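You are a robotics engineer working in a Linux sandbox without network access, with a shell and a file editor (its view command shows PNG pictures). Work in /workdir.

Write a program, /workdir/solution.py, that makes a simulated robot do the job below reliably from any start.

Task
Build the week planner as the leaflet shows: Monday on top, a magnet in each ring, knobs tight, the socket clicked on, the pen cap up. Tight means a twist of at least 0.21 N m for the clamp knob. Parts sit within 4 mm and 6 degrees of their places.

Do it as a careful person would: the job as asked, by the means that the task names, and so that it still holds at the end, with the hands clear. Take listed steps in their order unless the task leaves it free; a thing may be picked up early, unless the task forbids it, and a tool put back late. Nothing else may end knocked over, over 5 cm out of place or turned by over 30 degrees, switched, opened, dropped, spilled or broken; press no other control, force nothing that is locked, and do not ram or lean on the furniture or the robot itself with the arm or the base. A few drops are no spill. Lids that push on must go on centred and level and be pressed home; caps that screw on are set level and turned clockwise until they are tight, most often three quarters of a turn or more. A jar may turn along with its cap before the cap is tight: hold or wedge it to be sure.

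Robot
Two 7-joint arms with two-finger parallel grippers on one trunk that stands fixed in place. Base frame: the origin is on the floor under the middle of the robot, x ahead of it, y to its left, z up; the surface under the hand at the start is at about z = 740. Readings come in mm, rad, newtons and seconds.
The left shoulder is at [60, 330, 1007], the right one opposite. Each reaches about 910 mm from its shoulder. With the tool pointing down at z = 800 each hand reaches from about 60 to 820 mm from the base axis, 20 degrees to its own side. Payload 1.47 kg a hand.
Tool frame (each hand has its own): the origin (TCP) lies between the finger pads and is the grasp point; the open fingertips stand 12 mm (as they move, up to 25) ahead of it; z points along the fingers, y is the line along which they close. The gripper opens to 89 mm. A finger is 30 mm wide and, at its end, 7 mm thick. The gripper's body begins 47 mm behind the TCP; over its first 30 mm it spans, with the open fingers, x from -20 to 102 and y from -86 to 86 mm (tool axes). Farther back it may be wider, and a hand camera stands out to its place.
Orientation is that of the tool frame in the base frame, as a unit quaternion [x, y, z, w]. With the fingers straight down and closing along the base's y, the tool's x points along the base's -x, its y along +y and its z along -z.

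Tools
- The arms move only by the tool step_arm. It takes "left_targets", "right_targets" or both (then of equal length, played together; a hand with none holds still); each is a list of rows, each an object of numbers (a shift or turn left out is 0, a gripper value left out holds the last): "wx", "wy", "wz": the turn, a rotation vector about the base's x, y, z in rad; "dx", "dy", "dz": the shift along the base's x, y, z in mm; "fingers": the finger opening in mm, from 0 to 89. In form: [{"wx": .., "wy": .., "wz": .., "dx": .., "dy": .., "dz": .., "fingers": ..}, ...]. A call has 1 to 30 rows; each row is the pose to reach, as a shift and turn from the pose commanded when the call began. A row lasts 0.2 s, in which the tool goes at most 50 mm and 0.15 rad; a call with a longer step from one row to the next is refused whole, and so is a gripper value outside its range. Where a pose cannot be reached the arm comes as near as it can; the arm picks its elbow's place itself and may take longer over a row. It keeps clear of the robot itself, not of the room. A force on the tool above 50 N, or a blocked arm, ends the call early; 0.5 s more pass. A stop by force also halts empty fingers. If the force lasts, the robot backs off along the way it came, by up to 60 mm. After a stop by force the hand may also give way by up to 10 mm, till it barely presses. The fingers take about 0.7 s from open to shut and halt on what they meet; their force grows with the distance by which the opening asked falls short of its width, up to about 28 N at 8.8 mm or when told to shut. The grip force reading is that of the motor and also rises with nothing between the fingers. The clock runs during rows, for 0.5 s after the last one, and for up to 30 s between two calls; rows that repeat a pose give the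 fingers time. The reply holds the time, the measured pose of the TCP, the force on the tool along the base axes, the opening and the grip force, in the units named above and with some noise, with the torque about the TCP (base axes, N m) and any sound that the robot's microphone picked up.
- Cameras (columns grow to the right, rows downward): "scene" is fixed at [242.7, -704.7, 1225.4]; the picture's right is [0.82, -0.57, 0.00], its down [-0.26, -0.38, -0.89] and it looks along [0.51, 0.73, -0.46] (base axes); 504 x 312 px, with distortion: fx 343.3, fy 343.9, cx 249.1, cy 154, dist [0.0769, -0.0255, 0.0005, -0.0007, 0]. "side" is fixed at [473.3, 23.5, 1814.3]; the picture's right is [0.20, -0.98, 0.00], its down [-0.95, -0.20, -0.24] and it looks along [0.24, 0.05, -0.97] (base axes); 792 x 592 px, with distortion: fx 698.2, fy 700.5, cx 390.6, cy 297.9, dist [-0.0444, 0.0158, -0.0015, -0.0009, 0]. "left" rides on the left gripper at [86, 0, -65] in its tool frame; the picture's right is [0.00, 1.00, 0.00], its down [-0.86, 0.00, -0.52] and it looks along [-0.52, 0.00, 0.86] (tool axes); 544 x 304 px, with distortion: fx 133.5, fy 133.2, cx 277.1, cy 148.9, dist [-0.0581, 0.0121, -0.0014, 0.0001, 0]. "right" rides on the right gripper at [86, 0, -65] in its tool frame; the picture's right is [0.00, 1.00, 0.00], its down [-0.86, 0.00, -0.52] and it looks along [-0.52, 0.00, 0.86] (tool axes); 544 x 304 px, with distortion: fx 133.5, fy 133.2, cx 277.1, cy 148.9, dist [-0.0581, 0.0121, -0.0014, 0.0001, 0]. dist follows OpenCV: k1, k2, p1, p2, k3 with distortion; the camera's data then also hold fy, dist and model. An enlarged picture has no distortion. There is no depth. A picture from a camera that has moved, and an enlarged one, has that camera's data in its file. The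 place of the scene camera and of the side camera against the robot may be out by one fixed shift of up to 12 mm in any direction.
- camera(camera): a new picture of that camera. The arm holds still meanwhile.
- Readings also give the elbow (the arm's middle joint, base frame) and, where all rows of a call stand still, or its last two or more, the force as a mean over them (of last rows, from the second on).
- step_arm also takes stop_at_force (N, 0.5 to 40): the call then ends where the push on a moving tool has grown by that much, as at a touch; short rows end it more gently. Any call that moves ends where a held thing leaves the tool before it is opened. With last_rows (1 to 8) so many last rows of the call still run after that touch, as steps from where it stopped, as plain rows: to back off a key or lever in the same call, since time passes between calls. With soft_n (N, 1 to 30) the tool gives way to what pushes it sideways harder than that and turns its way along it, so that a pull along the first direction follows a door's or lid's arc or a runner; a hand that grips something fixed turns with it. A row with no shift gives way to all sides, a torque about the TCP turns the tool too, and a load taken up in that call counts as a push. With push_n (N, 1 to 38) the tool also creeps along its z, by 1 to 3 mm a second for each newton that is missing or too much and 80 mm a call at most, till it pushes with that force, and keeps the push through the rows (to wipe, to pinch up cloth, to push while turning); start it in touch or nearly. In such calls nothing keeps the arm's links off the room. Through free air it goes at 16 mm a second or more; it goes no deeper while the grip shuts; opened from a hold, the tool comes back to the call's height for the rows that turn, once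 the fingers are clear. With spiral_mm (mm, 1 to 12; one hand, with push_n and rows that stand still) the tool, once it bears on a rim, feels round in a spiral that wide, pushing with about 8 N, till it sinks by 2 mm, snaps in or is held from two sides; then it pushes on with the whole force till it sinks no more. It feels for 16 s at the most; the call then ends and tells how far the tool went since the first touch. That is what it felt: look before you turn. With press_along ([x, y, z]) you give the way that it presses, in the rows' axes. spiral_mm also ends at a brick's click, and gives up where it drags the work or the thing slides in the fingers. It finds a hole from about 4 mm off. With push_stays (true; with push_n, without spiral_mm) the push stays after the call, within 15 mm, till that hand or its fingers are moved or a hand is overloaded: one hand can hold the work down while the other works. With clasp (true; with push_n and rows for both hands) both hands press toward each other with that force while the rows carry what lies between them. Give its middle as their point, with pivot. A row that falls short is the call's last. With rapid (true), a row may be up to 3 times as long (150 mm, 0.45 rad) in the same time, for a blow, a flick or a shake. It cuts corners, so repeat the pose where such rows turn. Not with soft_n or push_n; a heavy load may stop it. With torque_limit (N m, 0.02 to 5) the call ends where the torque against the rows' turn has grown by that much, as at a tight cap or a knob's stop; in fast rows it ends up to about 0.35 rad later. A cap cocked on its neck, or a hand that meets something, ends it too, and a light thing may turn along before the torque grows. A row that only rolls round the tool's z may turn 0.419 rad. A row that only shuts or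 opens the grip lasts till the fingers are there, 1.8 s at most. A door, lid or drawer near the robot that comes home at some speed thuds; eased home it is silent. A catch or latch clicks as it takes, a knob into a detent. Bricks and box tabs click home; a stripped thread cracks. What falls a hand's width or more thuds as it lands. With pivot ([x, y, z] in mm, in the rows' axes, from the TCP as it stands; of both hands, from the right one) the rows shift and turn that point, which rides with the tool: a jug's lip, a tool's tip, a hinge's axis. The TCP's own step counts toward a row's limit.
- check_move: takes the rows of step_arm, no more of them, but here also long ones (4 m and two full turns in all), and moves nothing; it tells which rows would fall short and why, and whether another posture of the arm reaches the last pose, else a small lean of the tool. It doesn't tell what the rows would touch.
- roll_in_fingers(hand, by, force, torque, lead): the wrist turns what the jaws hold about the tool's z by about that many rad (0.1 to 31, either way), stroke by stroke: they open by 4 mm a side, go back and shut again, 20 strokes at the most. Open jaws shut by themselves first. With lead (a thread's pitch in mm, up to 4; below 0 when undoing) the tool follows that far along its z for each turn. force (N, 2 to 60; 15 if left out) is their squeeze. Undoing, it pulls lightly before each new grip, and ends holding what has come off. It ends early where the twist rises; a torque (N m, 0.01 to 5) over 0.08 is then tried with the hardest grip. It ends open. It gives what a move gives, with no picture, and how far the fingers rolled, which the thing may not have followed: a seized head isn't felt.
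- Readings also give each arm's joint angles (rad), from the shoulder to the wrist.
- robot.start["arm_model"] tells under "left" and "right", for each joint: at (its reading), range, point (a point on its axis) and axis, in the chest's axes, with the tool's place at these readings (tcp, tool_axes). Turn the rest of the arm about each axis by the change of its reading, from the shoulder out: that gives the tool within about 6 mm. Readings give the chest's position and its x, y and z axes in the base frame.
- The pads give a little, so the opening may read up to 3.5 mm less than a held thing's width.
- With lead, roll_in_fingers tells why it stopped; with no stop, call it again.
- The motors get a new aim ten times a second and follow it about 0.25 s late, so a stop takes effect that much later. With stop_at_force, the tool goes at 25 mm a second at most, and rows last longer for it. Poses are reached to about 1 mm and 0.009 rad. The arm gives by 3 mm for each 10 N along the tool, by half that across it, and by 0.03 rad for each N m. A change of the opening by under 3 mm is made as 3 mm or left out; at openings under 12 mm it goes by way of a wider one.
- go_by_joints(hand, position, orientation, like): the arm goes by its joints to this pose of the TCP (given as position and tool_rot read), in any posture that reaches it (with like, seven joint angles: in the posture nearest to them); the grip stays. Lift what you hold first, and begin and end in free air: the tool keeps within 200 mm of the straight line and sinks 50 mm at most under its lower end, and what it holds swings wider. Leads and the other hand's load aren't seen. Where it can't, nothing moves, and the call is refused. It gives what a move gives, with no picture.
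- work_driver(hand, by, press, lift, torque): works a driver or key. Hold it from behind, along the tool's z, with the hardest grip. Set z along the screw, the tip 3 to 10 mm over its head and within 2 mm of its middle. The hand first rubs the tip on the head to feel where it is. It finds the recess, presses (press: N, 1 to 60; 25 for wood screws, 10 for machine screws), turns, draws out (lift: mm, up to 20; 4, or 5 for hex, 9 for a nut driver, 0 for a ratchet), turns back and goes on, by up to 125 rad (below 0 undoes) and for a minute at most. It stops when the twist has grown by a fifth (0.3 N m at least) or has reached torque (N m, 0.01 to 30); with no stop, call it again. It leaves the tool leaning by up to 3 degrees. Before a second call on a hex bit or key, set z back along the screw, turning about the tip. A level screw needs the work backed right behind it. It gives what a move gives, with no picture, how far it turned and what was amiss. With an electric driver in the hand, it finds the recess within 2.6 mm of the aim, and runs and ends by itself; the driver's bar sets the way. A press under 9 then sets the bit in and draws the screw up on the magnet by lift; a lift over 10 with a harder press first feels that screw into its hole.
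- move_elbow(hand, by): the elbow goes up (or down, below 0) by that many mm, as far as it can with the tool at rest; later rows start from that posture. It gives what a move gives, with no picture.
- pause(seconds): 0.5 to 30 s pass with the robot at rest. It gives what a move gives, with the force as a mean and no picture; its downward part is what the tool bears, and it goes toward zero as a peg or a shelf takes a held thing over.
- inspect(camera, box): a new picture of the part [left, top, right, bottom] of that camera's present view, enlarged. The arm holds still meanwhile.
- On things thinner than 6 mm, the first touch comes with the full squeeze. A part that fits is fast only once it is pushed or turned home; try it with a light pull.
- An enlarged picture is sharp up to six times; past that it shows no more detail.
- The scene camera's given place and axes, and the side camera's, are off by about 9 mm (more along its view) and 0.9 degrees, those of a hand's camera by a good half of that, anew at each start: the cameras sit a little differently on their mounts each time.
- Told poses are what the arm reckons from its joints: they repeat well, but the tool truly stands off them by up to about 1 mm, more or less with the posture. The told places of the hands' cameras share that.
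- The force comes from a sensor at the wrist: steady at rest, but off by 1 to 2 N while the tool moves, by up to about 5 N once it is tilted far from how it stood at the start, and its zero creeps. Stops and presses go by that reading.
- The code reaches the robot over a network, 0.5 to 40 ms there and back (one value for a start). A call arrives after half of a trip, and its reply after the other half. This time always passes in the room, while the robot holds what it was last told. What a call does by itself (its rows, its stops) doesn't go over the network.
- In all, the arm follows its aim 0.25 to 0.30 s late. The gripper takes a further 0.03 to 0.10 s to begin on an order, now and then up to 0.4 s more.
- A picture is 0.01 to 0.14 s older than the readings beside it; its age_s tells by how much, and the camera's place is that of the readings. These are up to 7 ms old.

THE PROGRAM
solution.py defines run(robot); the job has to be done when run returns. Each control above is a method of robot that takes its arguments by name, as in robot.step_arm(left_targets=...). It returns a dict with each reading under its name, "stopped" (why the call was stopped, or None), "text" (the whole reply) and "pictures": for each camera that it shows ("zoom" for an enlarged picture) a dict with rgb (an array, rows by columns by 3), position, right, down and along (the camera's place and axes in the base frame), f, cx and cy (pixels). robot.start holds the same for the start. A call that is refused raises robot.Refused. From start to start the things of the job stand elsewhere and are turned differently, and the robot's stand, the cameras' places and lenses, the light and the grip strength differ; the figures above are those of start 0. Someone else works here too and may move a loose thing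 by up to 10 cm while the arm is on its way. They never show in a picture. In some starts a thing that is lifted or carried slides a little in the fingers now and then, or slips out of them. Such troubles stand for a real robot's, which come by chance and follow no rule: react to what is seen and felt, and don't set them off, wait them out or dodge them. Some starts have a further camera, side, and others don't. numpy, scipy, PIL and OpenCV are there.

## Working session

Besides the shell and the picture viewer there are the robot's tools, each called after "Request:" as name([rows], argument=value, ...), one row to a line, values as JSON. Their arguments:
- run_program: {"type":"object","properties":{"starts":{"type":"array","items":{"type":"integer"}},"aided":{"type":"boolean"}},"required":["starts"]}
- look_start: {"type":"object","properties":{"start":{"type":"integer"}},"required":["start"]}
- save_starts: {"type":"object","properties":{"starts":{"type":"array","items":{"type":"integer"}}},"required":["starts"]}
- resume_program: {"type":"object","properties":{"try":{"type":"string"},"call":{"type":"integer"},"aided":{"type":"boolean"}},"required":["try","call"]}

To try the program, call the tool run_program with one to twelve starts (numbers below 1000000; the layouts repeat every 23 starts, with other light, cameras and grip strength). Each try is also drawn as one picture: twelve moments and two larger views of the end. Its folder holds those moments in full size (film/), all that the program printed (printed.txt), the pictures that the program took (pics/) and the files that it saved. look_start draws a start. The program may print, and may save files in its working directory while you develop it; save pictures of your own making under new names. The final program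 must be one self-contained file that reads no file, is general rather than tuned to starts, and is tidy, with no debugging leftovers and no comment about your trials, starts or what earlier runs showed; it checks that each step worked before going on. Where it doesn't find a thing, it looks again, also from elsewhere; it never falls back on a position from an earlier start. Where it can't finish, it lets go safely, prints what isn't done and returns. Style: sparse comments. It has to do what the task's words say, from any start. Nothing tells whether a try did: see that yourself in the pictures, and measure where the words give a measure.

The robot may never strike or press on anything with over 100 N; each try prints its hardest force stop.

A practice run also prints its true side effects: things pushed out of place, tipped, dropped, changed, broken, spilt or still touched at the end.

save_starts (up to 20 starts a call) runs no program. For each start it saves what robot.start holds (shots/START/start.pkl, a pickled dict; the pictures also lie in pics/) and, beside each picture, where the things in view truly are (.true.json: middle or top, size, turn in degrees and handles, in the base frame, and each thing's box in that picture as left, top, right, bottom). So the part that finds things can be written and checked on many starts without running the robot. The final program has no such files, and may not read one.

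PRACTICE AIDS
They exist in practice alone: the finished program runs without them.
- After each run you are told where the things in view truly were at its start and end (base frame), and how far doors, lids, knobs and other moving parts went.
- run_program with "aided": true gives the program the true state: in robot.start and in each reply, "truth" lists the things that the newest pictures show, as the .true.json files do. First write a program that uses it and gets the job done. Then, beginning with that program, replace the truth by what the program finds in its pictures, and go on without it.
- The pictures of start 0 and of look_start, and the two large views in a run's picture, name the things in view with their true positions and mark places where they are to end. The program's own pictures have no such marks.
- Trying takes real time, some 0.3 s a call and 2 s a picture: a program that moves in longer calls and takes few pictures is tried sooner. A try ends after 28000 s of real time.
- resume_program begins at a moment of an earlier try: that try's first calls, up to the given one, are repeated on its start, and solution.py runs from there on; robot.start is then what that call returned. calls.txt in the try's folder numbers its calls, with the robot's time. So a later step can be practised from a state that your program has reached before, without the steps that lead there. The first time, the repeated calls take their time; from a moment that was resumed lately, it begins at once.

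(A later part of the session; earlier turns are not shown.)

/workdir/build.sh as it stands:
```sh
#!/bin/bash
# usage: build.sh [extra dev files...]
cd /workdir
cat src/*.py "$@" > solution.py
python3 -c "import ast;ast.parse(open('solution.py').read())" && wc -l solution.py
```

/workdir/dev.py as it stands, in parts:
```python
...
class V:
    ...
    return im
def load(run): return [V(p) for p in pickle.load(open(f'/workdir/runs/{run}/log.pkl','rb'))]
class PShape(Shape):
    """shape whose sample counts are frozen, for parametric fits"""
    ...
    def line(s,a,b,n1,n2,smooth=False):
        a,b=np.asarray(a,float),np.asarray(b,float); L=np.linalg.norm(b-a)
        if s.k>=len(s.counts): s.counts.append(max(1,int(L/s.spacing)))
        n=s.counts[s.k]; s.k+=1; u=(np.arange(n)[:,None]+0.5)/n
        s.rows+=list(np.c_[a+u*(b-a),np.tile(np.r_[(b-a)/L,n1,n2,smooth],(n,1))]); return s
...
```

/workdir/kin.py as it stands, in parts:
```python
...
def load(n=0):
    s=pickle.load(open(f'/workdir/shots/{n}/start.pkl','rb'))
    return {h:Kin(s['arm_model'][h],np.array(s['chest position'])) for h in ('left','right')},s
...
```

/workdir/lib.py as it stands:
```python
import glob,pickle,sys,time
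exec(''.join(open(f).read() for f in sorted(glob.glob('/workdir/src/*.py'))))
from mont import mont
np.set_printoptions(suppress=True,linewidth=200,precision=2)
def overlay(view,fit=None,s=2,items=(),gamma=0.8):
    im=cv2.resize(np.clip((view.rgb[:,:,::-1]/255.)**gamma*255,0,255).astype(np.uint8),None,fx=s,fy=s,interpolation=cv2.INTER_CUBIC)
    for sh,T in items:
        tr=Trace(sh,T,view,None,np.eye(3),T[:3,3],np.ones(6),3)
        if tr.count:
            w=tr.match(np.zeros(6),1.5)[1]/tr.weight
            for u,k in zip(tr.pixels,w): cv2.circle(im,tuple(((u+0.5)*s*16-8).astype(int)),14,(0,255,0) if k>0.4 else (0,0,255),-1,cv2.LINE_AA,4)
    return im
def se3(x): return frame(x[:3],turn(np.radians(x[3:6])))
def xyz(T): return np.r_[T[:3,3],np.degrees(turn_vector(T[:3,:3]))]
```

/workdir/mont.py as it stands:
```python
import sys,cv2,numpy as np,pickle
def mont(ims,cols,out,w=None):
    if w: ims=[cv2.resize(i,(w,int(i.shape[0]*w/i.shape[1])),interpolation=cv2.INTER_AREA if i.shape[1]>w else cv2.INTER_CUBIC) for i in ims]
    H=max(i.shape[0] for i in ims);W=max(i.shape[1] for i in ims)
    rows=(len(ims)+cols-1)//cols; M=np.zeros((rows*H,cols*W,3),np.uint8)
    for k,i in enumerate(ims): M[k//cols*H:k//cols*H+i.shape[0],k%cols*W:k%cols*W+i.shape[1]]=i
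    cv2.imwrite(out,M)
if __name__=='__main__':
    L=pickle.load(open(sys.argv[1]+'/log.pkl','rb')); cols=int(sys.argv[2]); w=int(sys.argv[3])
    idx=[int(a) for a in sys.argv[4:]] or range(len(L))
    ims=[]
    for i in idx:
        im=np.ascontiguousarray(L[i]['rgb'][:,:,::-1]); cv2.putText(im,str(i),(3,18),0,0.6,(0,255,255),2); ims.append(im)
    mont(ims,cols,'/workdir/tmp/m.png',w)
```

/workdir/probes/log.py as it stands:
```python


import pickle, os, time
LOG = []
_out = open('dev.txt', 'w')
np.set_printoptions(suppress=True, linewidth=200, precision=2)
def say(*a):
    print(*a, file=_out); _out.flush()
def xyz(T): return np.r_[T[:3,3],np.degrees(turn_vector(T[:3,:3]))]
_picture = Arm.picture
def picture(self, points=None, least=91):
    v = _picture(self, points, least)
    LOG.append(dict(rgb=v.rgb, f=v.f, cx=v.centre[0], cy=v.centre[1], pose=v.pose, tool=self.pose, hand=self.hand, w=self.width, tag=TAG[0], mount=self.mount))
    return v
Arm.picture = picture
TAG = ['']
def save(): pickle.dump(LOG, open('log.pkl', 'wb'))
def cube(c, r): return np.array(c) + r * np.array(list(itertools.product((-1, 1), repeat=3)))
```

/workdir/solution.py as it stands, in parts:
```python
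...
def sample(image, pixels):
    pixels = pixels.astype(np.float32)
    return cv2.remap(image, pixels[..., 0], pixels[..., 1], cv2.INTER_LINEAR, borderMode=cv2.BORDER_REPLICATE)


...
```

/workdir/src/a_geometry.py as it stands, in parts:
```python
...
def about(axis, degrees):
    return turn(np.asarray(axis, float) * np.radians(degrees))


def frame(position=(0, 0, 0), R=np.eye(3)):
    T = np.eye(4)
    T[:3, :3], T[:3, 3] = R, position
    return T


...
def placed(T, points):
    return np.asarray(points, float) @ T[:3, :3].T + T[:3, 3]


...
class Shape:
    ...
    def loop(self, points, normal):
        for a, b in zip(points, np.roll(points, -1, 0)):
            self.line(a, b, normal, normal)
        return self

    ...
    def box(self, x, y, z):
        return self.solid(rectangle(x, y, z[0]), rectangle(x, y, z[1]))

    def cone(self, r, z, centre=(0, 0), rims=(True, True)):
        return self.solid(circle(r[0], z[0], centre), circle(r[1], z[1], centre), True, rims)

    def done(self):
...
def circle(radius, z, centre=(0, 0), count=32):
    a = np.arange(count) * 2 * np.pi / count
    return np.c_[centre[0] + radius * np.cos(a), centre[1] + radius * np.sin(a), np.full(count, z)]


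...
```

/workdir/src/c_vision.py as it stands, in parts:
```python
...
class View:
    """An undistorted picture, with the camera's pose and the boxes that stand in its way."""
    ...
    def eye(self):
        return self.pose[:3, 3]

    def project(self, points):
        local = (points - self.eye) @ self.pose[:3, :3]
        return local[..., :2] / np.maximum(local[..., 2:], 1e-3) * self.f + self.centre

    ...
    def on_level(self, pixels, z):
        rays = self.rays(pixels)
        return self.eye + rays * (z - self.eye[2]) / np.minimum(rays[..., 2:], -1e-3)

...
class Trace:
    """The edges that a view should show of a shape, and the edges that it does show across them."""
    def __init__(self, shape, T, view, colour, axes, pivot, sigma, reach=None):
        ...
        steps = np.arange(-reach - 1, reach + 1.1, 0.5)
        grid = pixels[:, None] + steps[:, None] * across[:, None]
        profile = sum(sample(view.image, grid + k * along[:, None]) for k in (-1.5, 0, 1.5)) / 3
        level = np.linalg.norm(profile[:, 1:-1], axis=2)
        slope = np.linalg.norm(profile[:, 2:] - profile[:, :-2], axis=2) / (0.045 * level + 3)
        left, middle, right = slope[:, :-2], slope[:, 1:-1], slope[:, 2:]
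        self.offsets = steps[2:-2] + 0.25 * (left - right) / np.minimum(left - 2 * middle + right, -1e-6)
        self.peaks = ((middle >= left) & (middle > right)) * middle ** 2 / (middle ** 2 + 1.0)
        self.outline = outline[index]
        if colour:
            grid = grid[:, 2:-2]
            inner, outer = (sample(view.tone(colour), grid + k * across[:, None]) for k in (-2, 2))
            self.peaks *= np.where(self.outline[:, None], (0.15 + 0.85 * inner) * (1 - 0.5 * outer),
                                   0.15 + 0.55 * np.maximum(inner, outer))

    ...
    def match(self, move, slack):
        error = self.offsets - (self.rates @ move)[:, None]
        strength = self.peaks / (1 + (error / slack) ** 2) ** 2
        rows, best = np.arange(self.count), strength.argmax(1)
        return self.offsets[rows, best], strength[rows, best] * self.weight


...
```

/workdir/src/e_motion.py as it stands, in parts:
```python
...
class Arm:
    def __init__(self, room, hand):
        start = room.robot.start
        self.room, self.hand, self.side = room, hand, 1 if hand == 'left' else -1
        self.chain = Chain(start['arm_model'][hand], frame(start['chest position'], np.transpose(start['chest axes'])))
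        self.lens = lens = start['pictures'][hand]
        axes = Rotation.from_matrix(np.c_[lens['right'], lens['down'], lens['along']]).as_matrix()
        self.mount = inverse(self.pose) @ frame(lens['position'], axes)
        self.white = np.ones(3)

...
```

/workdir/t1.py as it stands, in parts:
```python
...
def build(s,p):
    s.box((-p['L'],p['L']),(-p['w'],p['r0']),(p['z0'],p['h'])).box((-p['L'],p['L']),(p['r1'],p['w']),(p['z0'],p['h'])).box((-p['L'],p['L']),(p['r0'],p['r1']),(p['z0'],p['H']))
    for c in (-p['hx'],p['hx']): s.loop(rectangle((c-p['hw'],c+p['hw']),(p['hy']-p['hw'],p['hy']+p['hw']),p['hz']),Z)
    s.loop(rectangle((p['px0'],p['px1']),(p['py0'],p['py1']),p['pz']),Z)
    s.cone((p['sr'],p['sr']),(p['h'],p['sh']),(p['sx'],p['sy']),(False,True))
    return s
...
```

View /workdir/tmp/m.png

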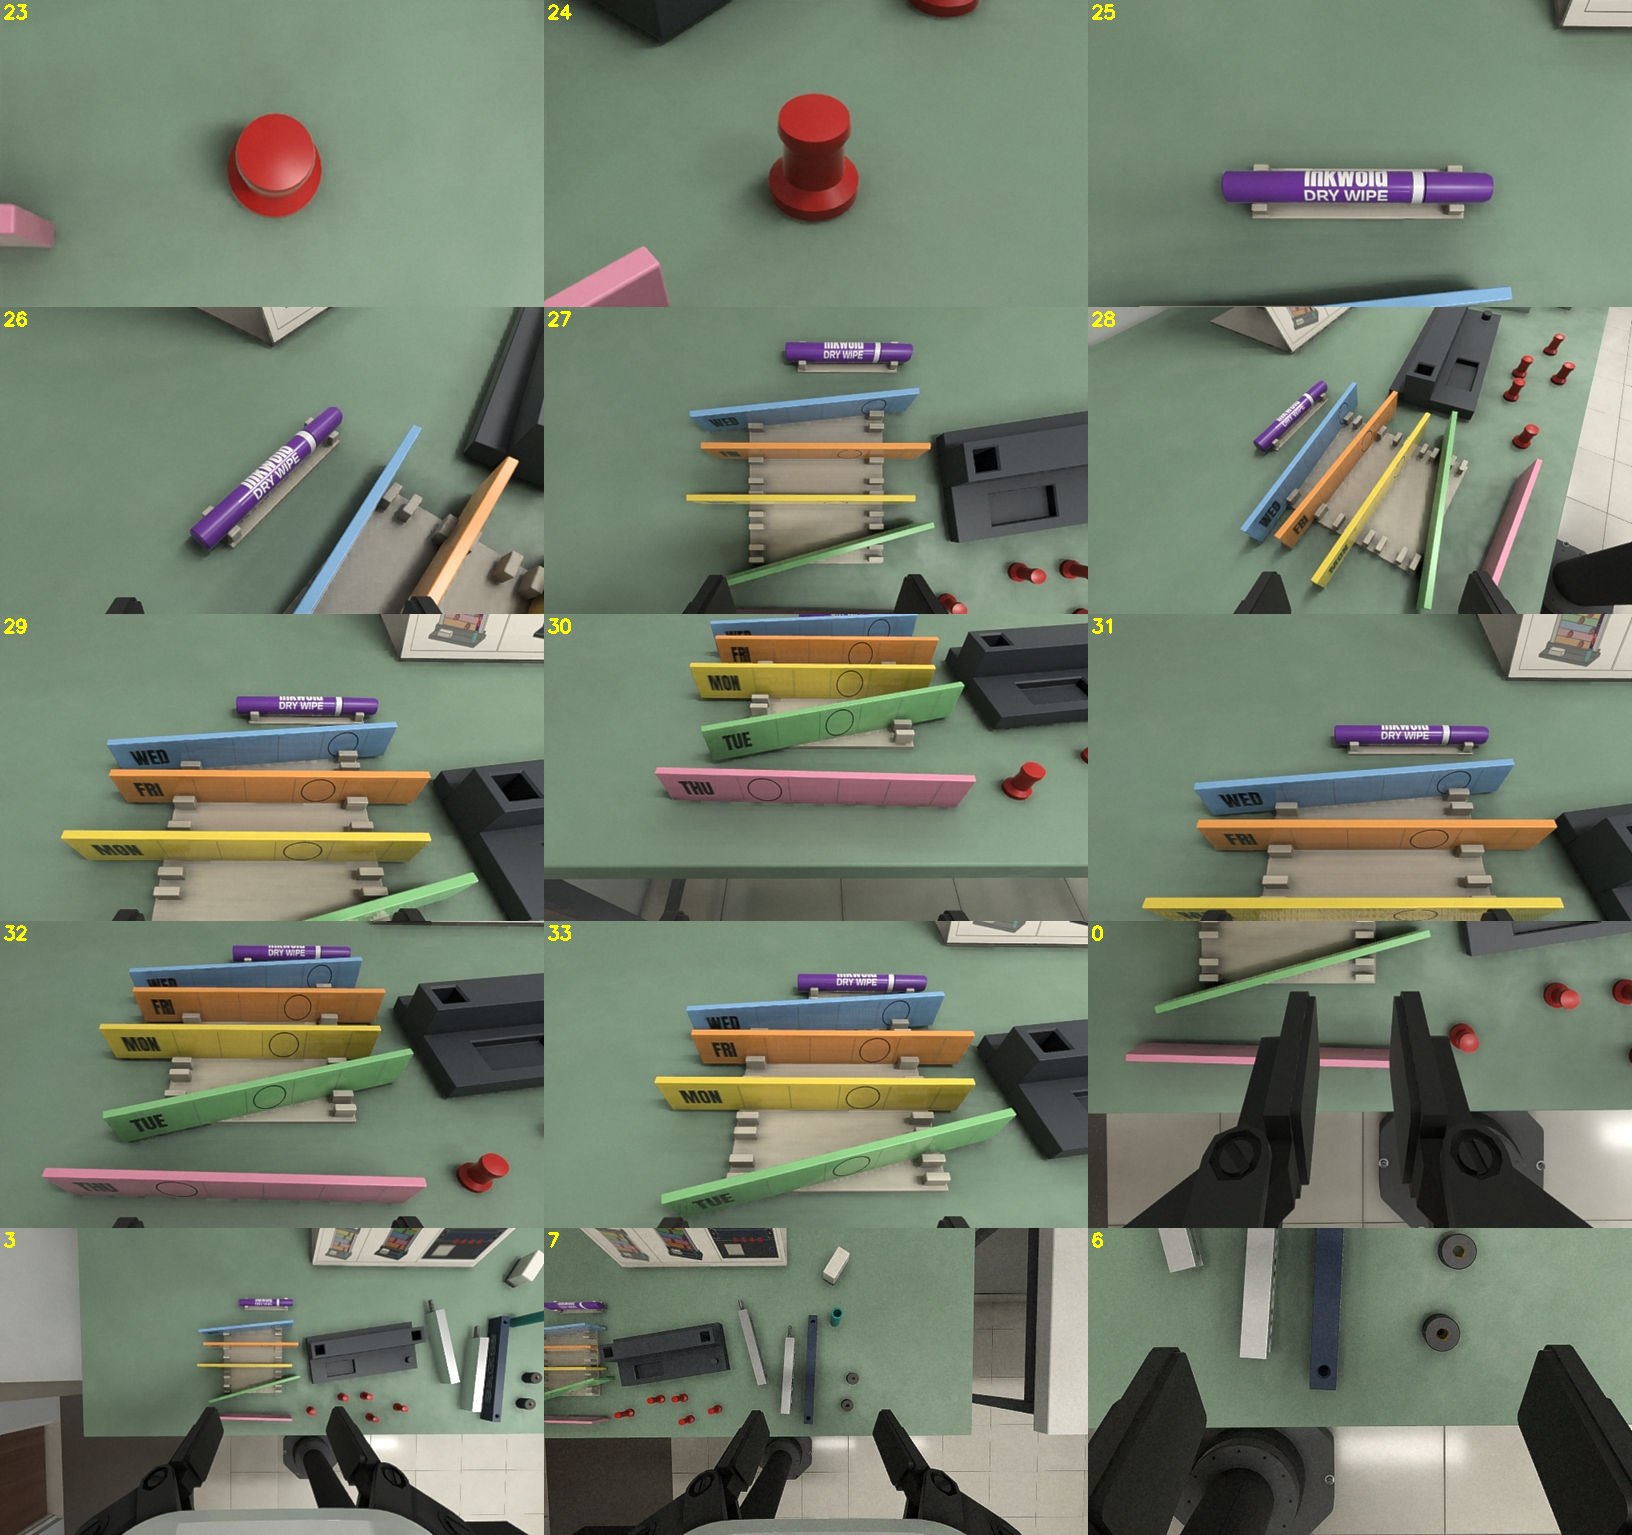

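```bash
cd /workdir && cat > dims.py <<'EOF'
from lib import *
from dev import PShape
def views(run):
    out=[]
    for p in pickle.load(open(f'/workdir/runs/{run}/log.pkl','rb')):
        v=View(p,p['pose'],np.ones(3)); v.p=p; out.append(v)
    return out
def obs(sh,T,v,D):
    tr=Trace(sh,T,v,None,np.eye(3),T[:3,3],np.ones(6),D+1)
    if not tr.count: return None
    off,w=tr.match(np.zeros(6),D*0.6)
    uv=v.project(placed(T,sh.points)); i=np.array([np.argmin(((uv-p)**2).sum(1)) for p in tr.pixels])
    return i,tr.pixels+off[:,None]*tr.across,tr.across,w
def bundle(items,par,free,Ds=(12,8,5,3,2,1.5),spacing=1.0,vs=(0.35,0.08),ms=(0.3,0.3),prior=3.0):
    """items: (build, posefn(par), views). par holds dims and poses"""
    counts=[[] for _ in items]; V=list({id(v):v for it in items for v in it[2]}.values()); nf=len(free)
    N=nf+12+6*len(V); x=np.zeros(N); P0=dict(par)
    W=np.r_[np.full(nf,1/prior**2),np.tile([1/ms[0]**2]*3+[1/ms[1]**2]*3,2),np.tile([1/vs[0]**2]*3+[1/vs[1]**2]*3,len(V))]
    W[[k for k,n in enumerate(free) if n[0]=='_']]=1e-3
    base={id(v):v.p['pose'] for v in V}
    def sl(v): h=0 if v.p['hand']=='left' else 1; return np.r_[nf+6*h+np.arange(6),nf+12+6*V.index(v)+np.arange(6)]
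    def cam(v,y): return base[id(v)]@se3(y[:6]+y[6:])
    mk=lambda k,p:items[k][0](PShape(counts[k],spacing),p).done()
    for D in Ds:
        par={**P0,**{n:P0[n]+x[j] for j,n in enumerate(free)}}; O=[]
        for v in V: v.pose=cam(v,x[sl(v)])
        for k,(b,pf,vv) in enumerate(items):
            sh=mk(k,par); O.append([obs(sh,pf(par),v,D) for v in vv])
        for it in range(2):
            par={**P0,**{n:P0[n]+x[j] for j,n in enumerate(free)}}; H=np.diag(W); g=W*x; med=[]
            for k,(b,pf,vv) in enumerate(items):
                P=placed(pf(par),mk(k,par).points); used=[]
                class Spy(dict):
                    def __getitem__(s,n): used.append(n); return dict.__getitem__(s,n)
                mk(k,Spy(par)); pf(Spy(par))
                dP={j:(placed(pf({**par,n:par[n]+0.01}),mk(k,{**par,n:par[n]+0.01}).points)-P)/0.01 for j,n in enumerate(free) if n in used}
                for v,o in zip(vv,O[k]):
                    if o is None: continue
                    i,uv,n,w=o; s=sl(v); y=x[s]
                    def f(Q,y=y): v.pose=cam(v,y); return ((v.project(Q)-uv)*n).sum(1)
                    r=f(P[i]); J=np.zeros((len(r),N))
                    for j,d in dP.items(): J[:,j]=(f(P[i]+0.01*d[i])-r)/0.01
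                    for j in range(6): J[:,s[j]]=J[:,s[j+6]]=(f(P[i],y+0.01*np.eye(12)[j])-r)/0.01
                    w=w/(1+(r/(0.4*D))**2)*2; H+=J.T@(J*w[:,None]); g+=J.T@(w*r); med.append(np.median(abs(r)))
            x-=np.linalg.solve(H,g)
    par={**P0,**{n:P0[n]+x[j] for j,n in enumerate(free)}}
    for v in V: v.pose=cam(v,x[sl(v)])
    sd=np.sqrt(np.diag(np.linalg.inv(H)))
    print({n:(round(float(par[n]),2),round(float(sd[j]),2)) for j,n in enumerate(free)}); print('mount',x[nf:nf+6],x[nf+6:nf+12],'med',np.array(med))
    ims=[overlay(v,items=[(mk(k,par),it[1](par)) for k,it in enumerate(items) if v in it[2]]) for v in V]
    return par,ims
EOF
sed -i 's/        self.outline = outline\[index\]/        self.outline, self.across = outline[index], across/' src/c_vision.py
cat > t4.py <<'EOF'
from dims import *
L=views('010_start0')
def post(s,p):
    s.box((-p['a'],p['a']),(-p['a'],p['a']),(0,p['Lb'])).cone((p['sr'],p['sr']),(p['Lb'],p['L']),rims=(False,True))
    for y in (-p['gw'],p['gw']):
        s.line((p['a'],y,0),(p['a'],y,p['Lb']),X,X); s.line((p['a'],y,0),(p['a']-p['gd'],y,0),-Z,-Z)
    s.line((p['a']-p['gd'],-p['gw'],0),(p['a']-p['gd'],p['gw'],0),-Z,-Z)
    return s
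def rail(s,p):
    s.box((-p['rl'],p['rl']),(-p['rw'],p['rw']),(0,p['rh']))
    for c in (-1,1): s.loop(circle(p['rr'],p['rh'],(c*p['rc'],0)),Z)
    return s
def knob(s,p): return s.cone((p['kr'],p['kr']),(0,p['kh'])).loop(circle(p['kb'],p['kh']),Z)
def sock(s,p): return s.cone((p['or'],p['or']),(0,p['oh'])).loop(circle(p['oi'],p['oh']),Z)
def eras(s,p): return s.box((-p['el'],p['el']),(-p['ew'],p['ew']),(p['ef'],p['eh'])).box((-p['fl'],p['fl']),(-p['fw'],p['fw']),(0,p['ef']))
LY=np.array([[0,-1,0],[0,0,-1],[1,0,0.]]).T
lie=lambda n:(lambda p:frame([p['_x'+n],p['_y'+n],740+p['a']],about(Z,p['_w'+n])@LY)@frame([0,0,-110.5]))
st=lambda n:(lambda p:frame([p['_x'+n],p['_y'+n],740],about(Z,p['_w'+n])))
par=dict(a=11,Lb=192,L=221,sr=3.2,gw=3.5,gd=7,rl=135,rw=11,rh=20,rr=6,rc=115,kr=15,kh=13,kb=5,oh=50,oi=9,el=35,ew=16,ef=4,eh=27,fl=35,fw=16,
 _xp=729,_yp=-130,_wp=14,_xq=659,_yq=-221,_wq=-4,_xr=656,_yr=-276,_wr=-3,_xe=911,_ye=-341,_we=-33,_wk=0,_wo=0); par['or']=12
k=L[17].on_level([328,120],753); o=L[20].on_level([276,31],790); print(k,o,L[21].on_level([364,71],790)); par.update(_xk=k[0],_yk=k[1],_xo=o[0],_yo=o[1])
items=[(post,lie('p'),[L[i] for i in (8,9,10,11,12,13,15)]),(post,lie('q'),[L[i] for i in (13,15,16,21)]),(rail,st('r'),[L[i] for i in (13,14,15,16,18,19,20,21)]),(knob,st('k'),[L[i] for i in (16,17,18)]),(sock,st('o'),[L[i] for i in (15,16,19,20,21)]),(eras,st('e'),[L[22]])]
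par,ims=bundle(items,par,[n for n in par if n not in('_wk','_wo')])
mont(ims,3,'tmp/m.png',640)
EOF
python3 t4.py
```

```text
[ 565.11 -369.49  753.  ] [ 778.45 -339.78  790.  ] [ 776.25 -344.54  790.  ]
{'a': (10.9, 0.02), 'Lb': (189.06, 0.28), 'L': (220.51, 0.35), 'sr': (1.82, 0.07), 'gw': (3.37, 0.03), 'gd': (5.97, 0.35), 'rl': (135.37, 0.14), 'rw': (10.91, 0.02), 'rh': (19.28, 0.04), 'rr': (5.06, 0.07), 'rc': (117.94, 0.17), 'kr': (15.02, 0.04), 'kh': (12.5, 0.12), 'kb': (4.27, 0.05), 'oh': (47.8, 0.09), 'oi': (9.79, 0.07), 'el': (35.17, 0.17), 'ew': (17.69, 0.13), 'ef': (4.77, 0.11), 'eh': (23.94, 0.16), 'fl': (34.82, 0.19), 'fw': (17.69, 0.19), '_xp': (728.83, 0.24), '_yp': (-129.1, 0.21), '_wp': (14.04, 0.06), '_xq': (658.31, 0.29), '_yq': (-220.21, 0.19), '_wq': (-4.29, 0.08), '_xr': (656.11, 0.2), '_yr': (-275.77, 0.19), '_wr': (-3.11, 0.06), '_xe': (912.5, 0.69), '_ye': (-338.97, 0.66), '_we': (-32.39, 0.17), 'or': (12.88, 0.03), '_xk': (565.34, 0.24), '_yk': (-368.59, 0.23), '_xo': (782.11, 0.24), '_yo': (-338.78, 0.23)}
mount [0. 0. 0. 0. 0. 0.] [-0.04 -0.23 -0.49 -0.18  0.04 -0.2 ] med [0.56 0.28 0.14 0.29 0.34 0.21 0.32 0.13 0.46 0.29 0.25 0.14 0.31 0.25 0.31 0.13 0.17 0.14 0.16 0.25 0.13 0.36 0.28 0.4  0.41 0.26 0.24 0.11]
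```

View /workdir/tmp/m.png

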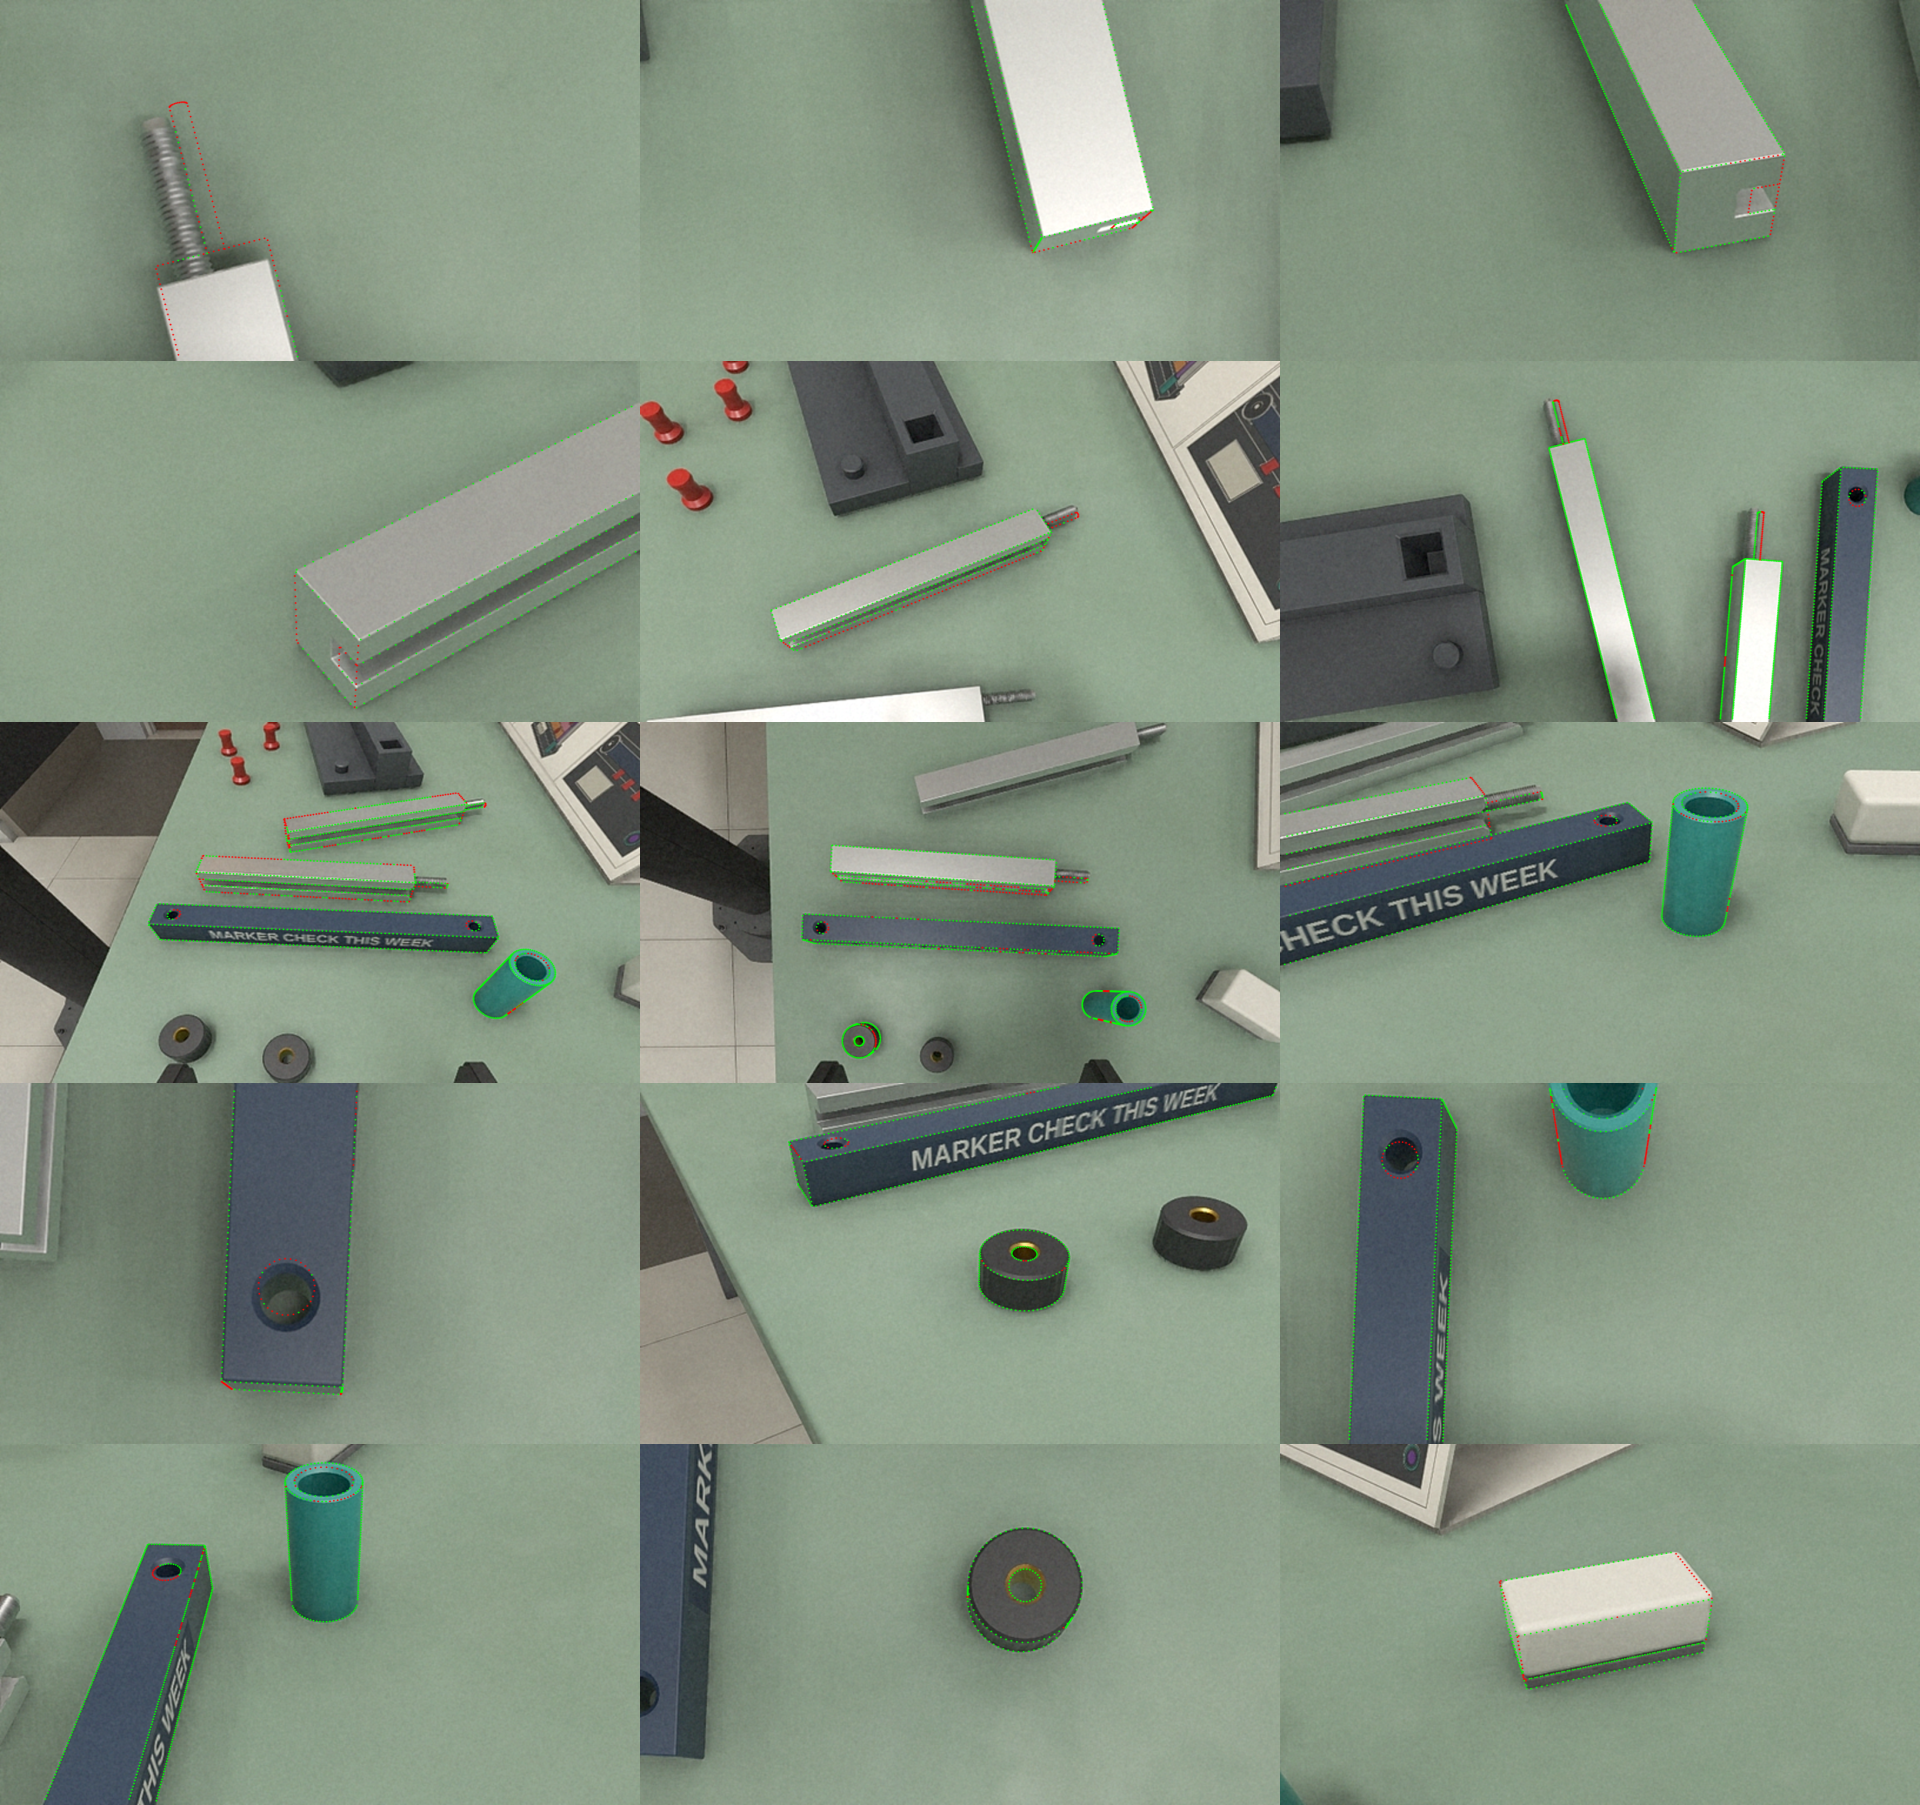

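```bash
cd /workdir && python3 - <<'EOF'
s=open('t4.py').read()
s=s.replace("(p['Lb'],p['L']),rims","(p['Lb'],p['L']),(p['so'],0),rims").replace("Lb=192,L=221,sr=3.2,gw=3.5,gd=7","Lb=186,L=221,sr=3.5,so=-4,gw=3.4,gd=8").replace("rr=6,rc=115","rr=6.5,rc=119.5,ri=4.5,rd=2").replace("(c*p['rc'],0)),Z)","(c*p['rc'],0)),Z).loop(circle(p['ri'],p['rh']-p['rd'],(c*p['rc'],0)),Z)")
s=s.replace("kb=5,","kb=5.3,ki=4,").replace(".loop(circle(p['kb'],p['kh']),Z)",".loop(circle(p['kb'],p['kh']),Z).loop(circle(p['ki'],p['kh']-1),Z)").replace("oi=9,","oi=8.7,od=2,").replace("circle(p['oi'],p['oh'])","circle(p['oi'],p['oh']-p['od'])").replace("_xo=o[0],_yo=o[1]","_xo=782,_yo=-339").replace("oh=50","oh=48")
s=s.replace("mont(ims,3,'tmp/m.png',640)","mont([ims[i] for i in (0,2,9,13)],2,'tmp/m.png',640)").replace("'_wo')])","'_wo')],Ds=(6,4,3,2,1.5))")
open('t4.py','w').write(s)
EOF
python3 t4.py
cat > t5.py <<'EOF'
from dims import *
L=views('010_start0')
def mag(s,p): return s.cone((p['r1'],p['r1']),(0,p['h1'])).cone((p['r1'],p['r2']),(p['h1'],p['h2']),rims=(False,False)).cone((p['r2'],p['r2']),(p['h2'],p['h3']),rims=(False,False)).cone((p['r2'],p['r3']),(p['h3'],p['h4']),rims=(False,False)).cone((p['r3'],p['r3']),(p['h4'],p['H']),rims=(False,True))
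def pen(s,p):
    return s.cone((p['pr'],p['pr']),(-p['pl'],p['b0'])).cone((p['pr'],p['pr']),(p['b0'],p['b1']),rims=(False,False)).cone((p['cr'],p['cr']),(p['b1'],p['pl']))
def strip(n):
    def f(s,p):
        s.box((-p['sl'],p['sl']),(-p['st'],p['st']),(0,p['sh'])); c=circle(p['rr'],0,(p['x'+n],p['rz']))
        return s.loop(np.c_[c[:,0],np.full(32,-p['st']),c[:,1]],-Y)
    return f
st=lambda n:(lambda p:frame([p['_x'+n],p['_y'+n],p['_z'+n]],about(Z,p['_w'+n])))
par=dict(r1=11,h1=3.5,r2=6.5,h2=7,h3=17,r3=8,h4=19,H=23,_xm=548,_ym=205,_zm=740,_wm=0,pr=8,cr=8,pl=67,b0=27,b1=33,_xn=825,_yn=320,_zn=751,_wn=0,sl=112,st=3,sh=30,rr=12,rz=15)
for n,(x,y,z,w,r) in dict(o=(716,355,744,-90,35),k=(537,368,740,-92,-35),b=(758,366,744,-84,70),g=(609,347,744,-74,0),y=(665,370,744,-90,35)).items(): par.update({'_x'+n:x,'_y'+n:y,'_z'+n:z,'_w'+n:w,'x'+n:r})
items=[(mag,st('m'),[L[23],L[24]]),(pen,lambda p:st('n')(p)@frame(R=about(X,90)),[L[i] for i in (25,26,29,31)])]+[(strip(n),st(n),[L[i] for i in ii]) for n,ii in dict(o=(29,31,33),k=(30,32),b=(27,29,31),g=(30,32,33),y=(29,32,33)).items()]
par,ims=bundle(items,par,[n for n in par if n not in('_wm','_zm','_zk')],Ds=(6,4,3,2,1.5))
mont([ims[i] for i in (1,2,4,8)],2,'tmp/m2.png',640)
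mont([cv2.imread('tmp/m.png'),cv2.imread('tmp/m2.png')],1,'tmp/m.png')
EOF
python3 t5.py
```

```text
[ 565.11 -369.49  753.  ] [ 778.45 -339.78  790.  ] [ 776.25 -344.54  790.  ]
{'a': (10.88, 0.02), 'Lb': (187.77, 0.28), 'L': (220.44, 0.36), 'sr': (3.71, 0.05), 'so': (-4.3, 0.09), 'gw': (3.66, 0.04), 'gd': (7.43, 0.3), 'rl': (135.05, 0.14), 'rw': (10.87, 0.02), 'rh': (19.31, 0.04), 'rr': (6.12, 0.03), 'rc': (119.61, 0.14), 'ri': (4.5, 3.0), 'rd': (2.0, 3.0), 'kr': (15.01, 0.04), 'kh': (12.36, 0.13), 'kb': (5.25, 0.06), 'ki': (4.0, 3.0), 'oh': (47.68, 0.1), 'oi': (8.7, 3.0), 'od': (2.0, 3.0), 'el': (35.49, 0.2), 'ew': (17.05, 0.19), 'ef': (3.67, 0.13), 'eh': (24.61, 0.23), 'fl': (35.08, 0.22), 'fw': (17.03, 0.25), '_xp': (728.7, 0.24), '_yp': (-129.5, 0.21), '_wp': (13.99, 0.06), '_xq': (658.72, 0.29), '_yq': (-220.55, 0.19), '_wq': (-4.26, 0.08), '_xr': (655.87, 0.2), '_yr': (-275.81, 0.19), '_wr': (-3.15, 0.06), '_xe': (912.34, 0.72), '_ye': (-339.59, 0.66), '_we': (-32.46, 0.18), 'or': (12.84, 0.03), '_xk': (565.32, 0.24), '_yk': (-368.36, 0.24), '_xo': (781.64, 0.24), '_yo': (-338.77, 0.23)}
mount [0. 0. 0. 0. 0. 0.] [-0.25 -0.4  -0.09 -0.21  0.05 -0.16] med [0.64 0.25 0.17 0.2  0.25 0.15 0.34 0.14 0.36 0.26 0.55 0.16 0.25 0.25 0.26 0.1  0.15 0.14 0.22 0.4  0.14 0.37 0.22 0.26 0.57 0.22 0.22 0.14]
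{'r1': (10.99, 0.03), 'h1': (3.41, 0.08), 'r2': (6.92, 0.05), 'h2': (5.89, 0.14), 'h3': (16.7, 0.23), 'r3': (8.02, 0.03), 'h4': (18.57, 0.15), 'H': (22.44, 0.1), '_xm': (547.78, 0.41), '_ym': (204.48, 0.42), 'pr': (7.76, 0.04), 'cr': (7.47, 0.06), 'pl': (66.24, 0.24), 'b0': (26.83, 0.21), 'b1': (33.27, 0.16), '_xn': (824.56, 0.47), '_yn': (319.6, 0.46), '_zn': (750.28, 0.61), '_wn': (-0.08, 0.12), 'sl': (111.34, 0.17), 'st': (3.1, 0.02), 'sh': (28.92, 0.08), 'rr': (12.04, 0.07), 'rz': (14.48, 0.13), '_xo': (715.28, 0.41), '_yo': (354.3, 0.41), '_zo': (744.26, 0.31), '_wo': (-90.17, 0.11), 'xo': (33.9, 0.23), '_xk': (536.64, 0.34), '_yk': (368.58, 0.42), '_wk': (-92.02, 0.09), 'xk': (-35.88, 0.29), '_xb': (757.18, 0.45), '_yb': (365.35, 0.44), '_zb': (743.98, 0.35), '_wb': (-84.14, 0.12), 'xb': (70.21, 0.29), '_xg': (608.34, 0.34), '_yg': (346.66, 0.39), '_zg': (743.94, 0.24), '_wg': (-74.6, 0.1), 'xg': (0.05, 0.25), '_xy': (665.15, 0.37), '_yy': (369.24, 0.4), '_zy': (743.8, 0.27), '_wy': (-90.38, 0.11), 'xy': (34.28, 0.23)}
mount [ 0.07 -0.31 -0.04 -0.29  0.04  0.17] [0. 0. 0. 0. 0. 0.] med [0.24 0.12 0.34 0.31 0.37 0.21 0.13 0.09 0.18 0.12 0.18 0.08 0.14 0.08 0.18 0.07 0.17 0.12 0.2  0.17]
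```

View /workdir/tmp/m.png

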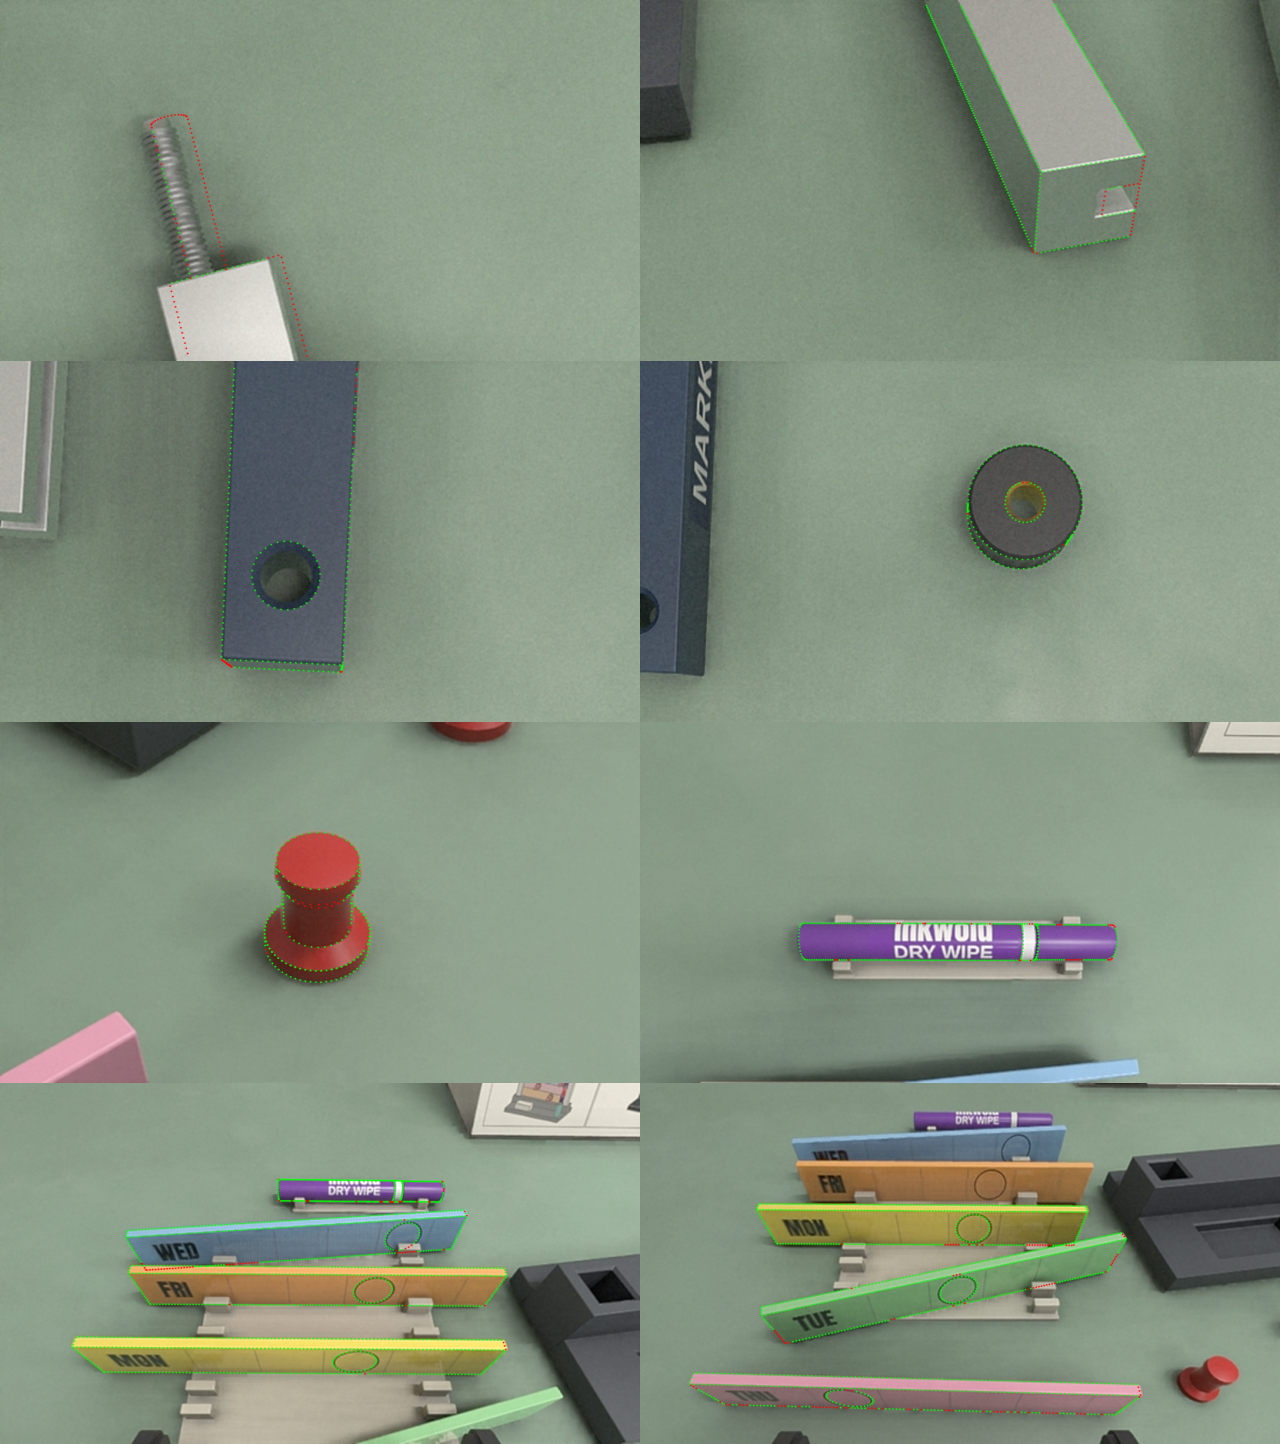

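```bash
cd /workdir
cat > t6.py <<'EOF'
from lib import *
import json
def und(p):
    K=np.array([[p['f'],0,p['cx']],[0,p.get('fy',p['f']),p['cy']],[0,0,1]]); K2=K.copy(); K2[1,1]=K[0,0]
    q=dict(p); q['rgb']=cv2.undistort(np.ascontiguousarray(p['rgb']),K,np.array(p['dist']),None,K2)
    return View(q,frame(p['position'],Rotation.from_matrix(np.c_[p['right'],p['down'],p['along']]).as_matrix()),np.ones(3))
if __name__=='__main__':
  ims=[]; 
  for n in range(23):
    S=pickle.load(open(f'shots/{n}/start.pkl','rb')); v=und(S['pictures']['side'])
    g=np.stack(np.meshgrid(np.arange(1200,440,-3.),np.arange(640,-560,-3.),indexing='ij'),-1); P=np.concatenate([g,np.full(g.shape[:2]+(1,),740.)],2)
    im=np.ascontiguousarray(sample(v.rgb,v.project(P))[:,:,::-1]); 
    for x in (900,1000): cv2.line(im,(0,(1200-x)//3),(6,(1200-x)//3),(0,0,255),1)
    cv2.putText(im,str(n),(3,18),0,0.6,(0,255,255),2); ims.append(im)
  mont(ims,4,'tmp/m.png')
EOF
python3 t6.py
```

```text
(no output)
```

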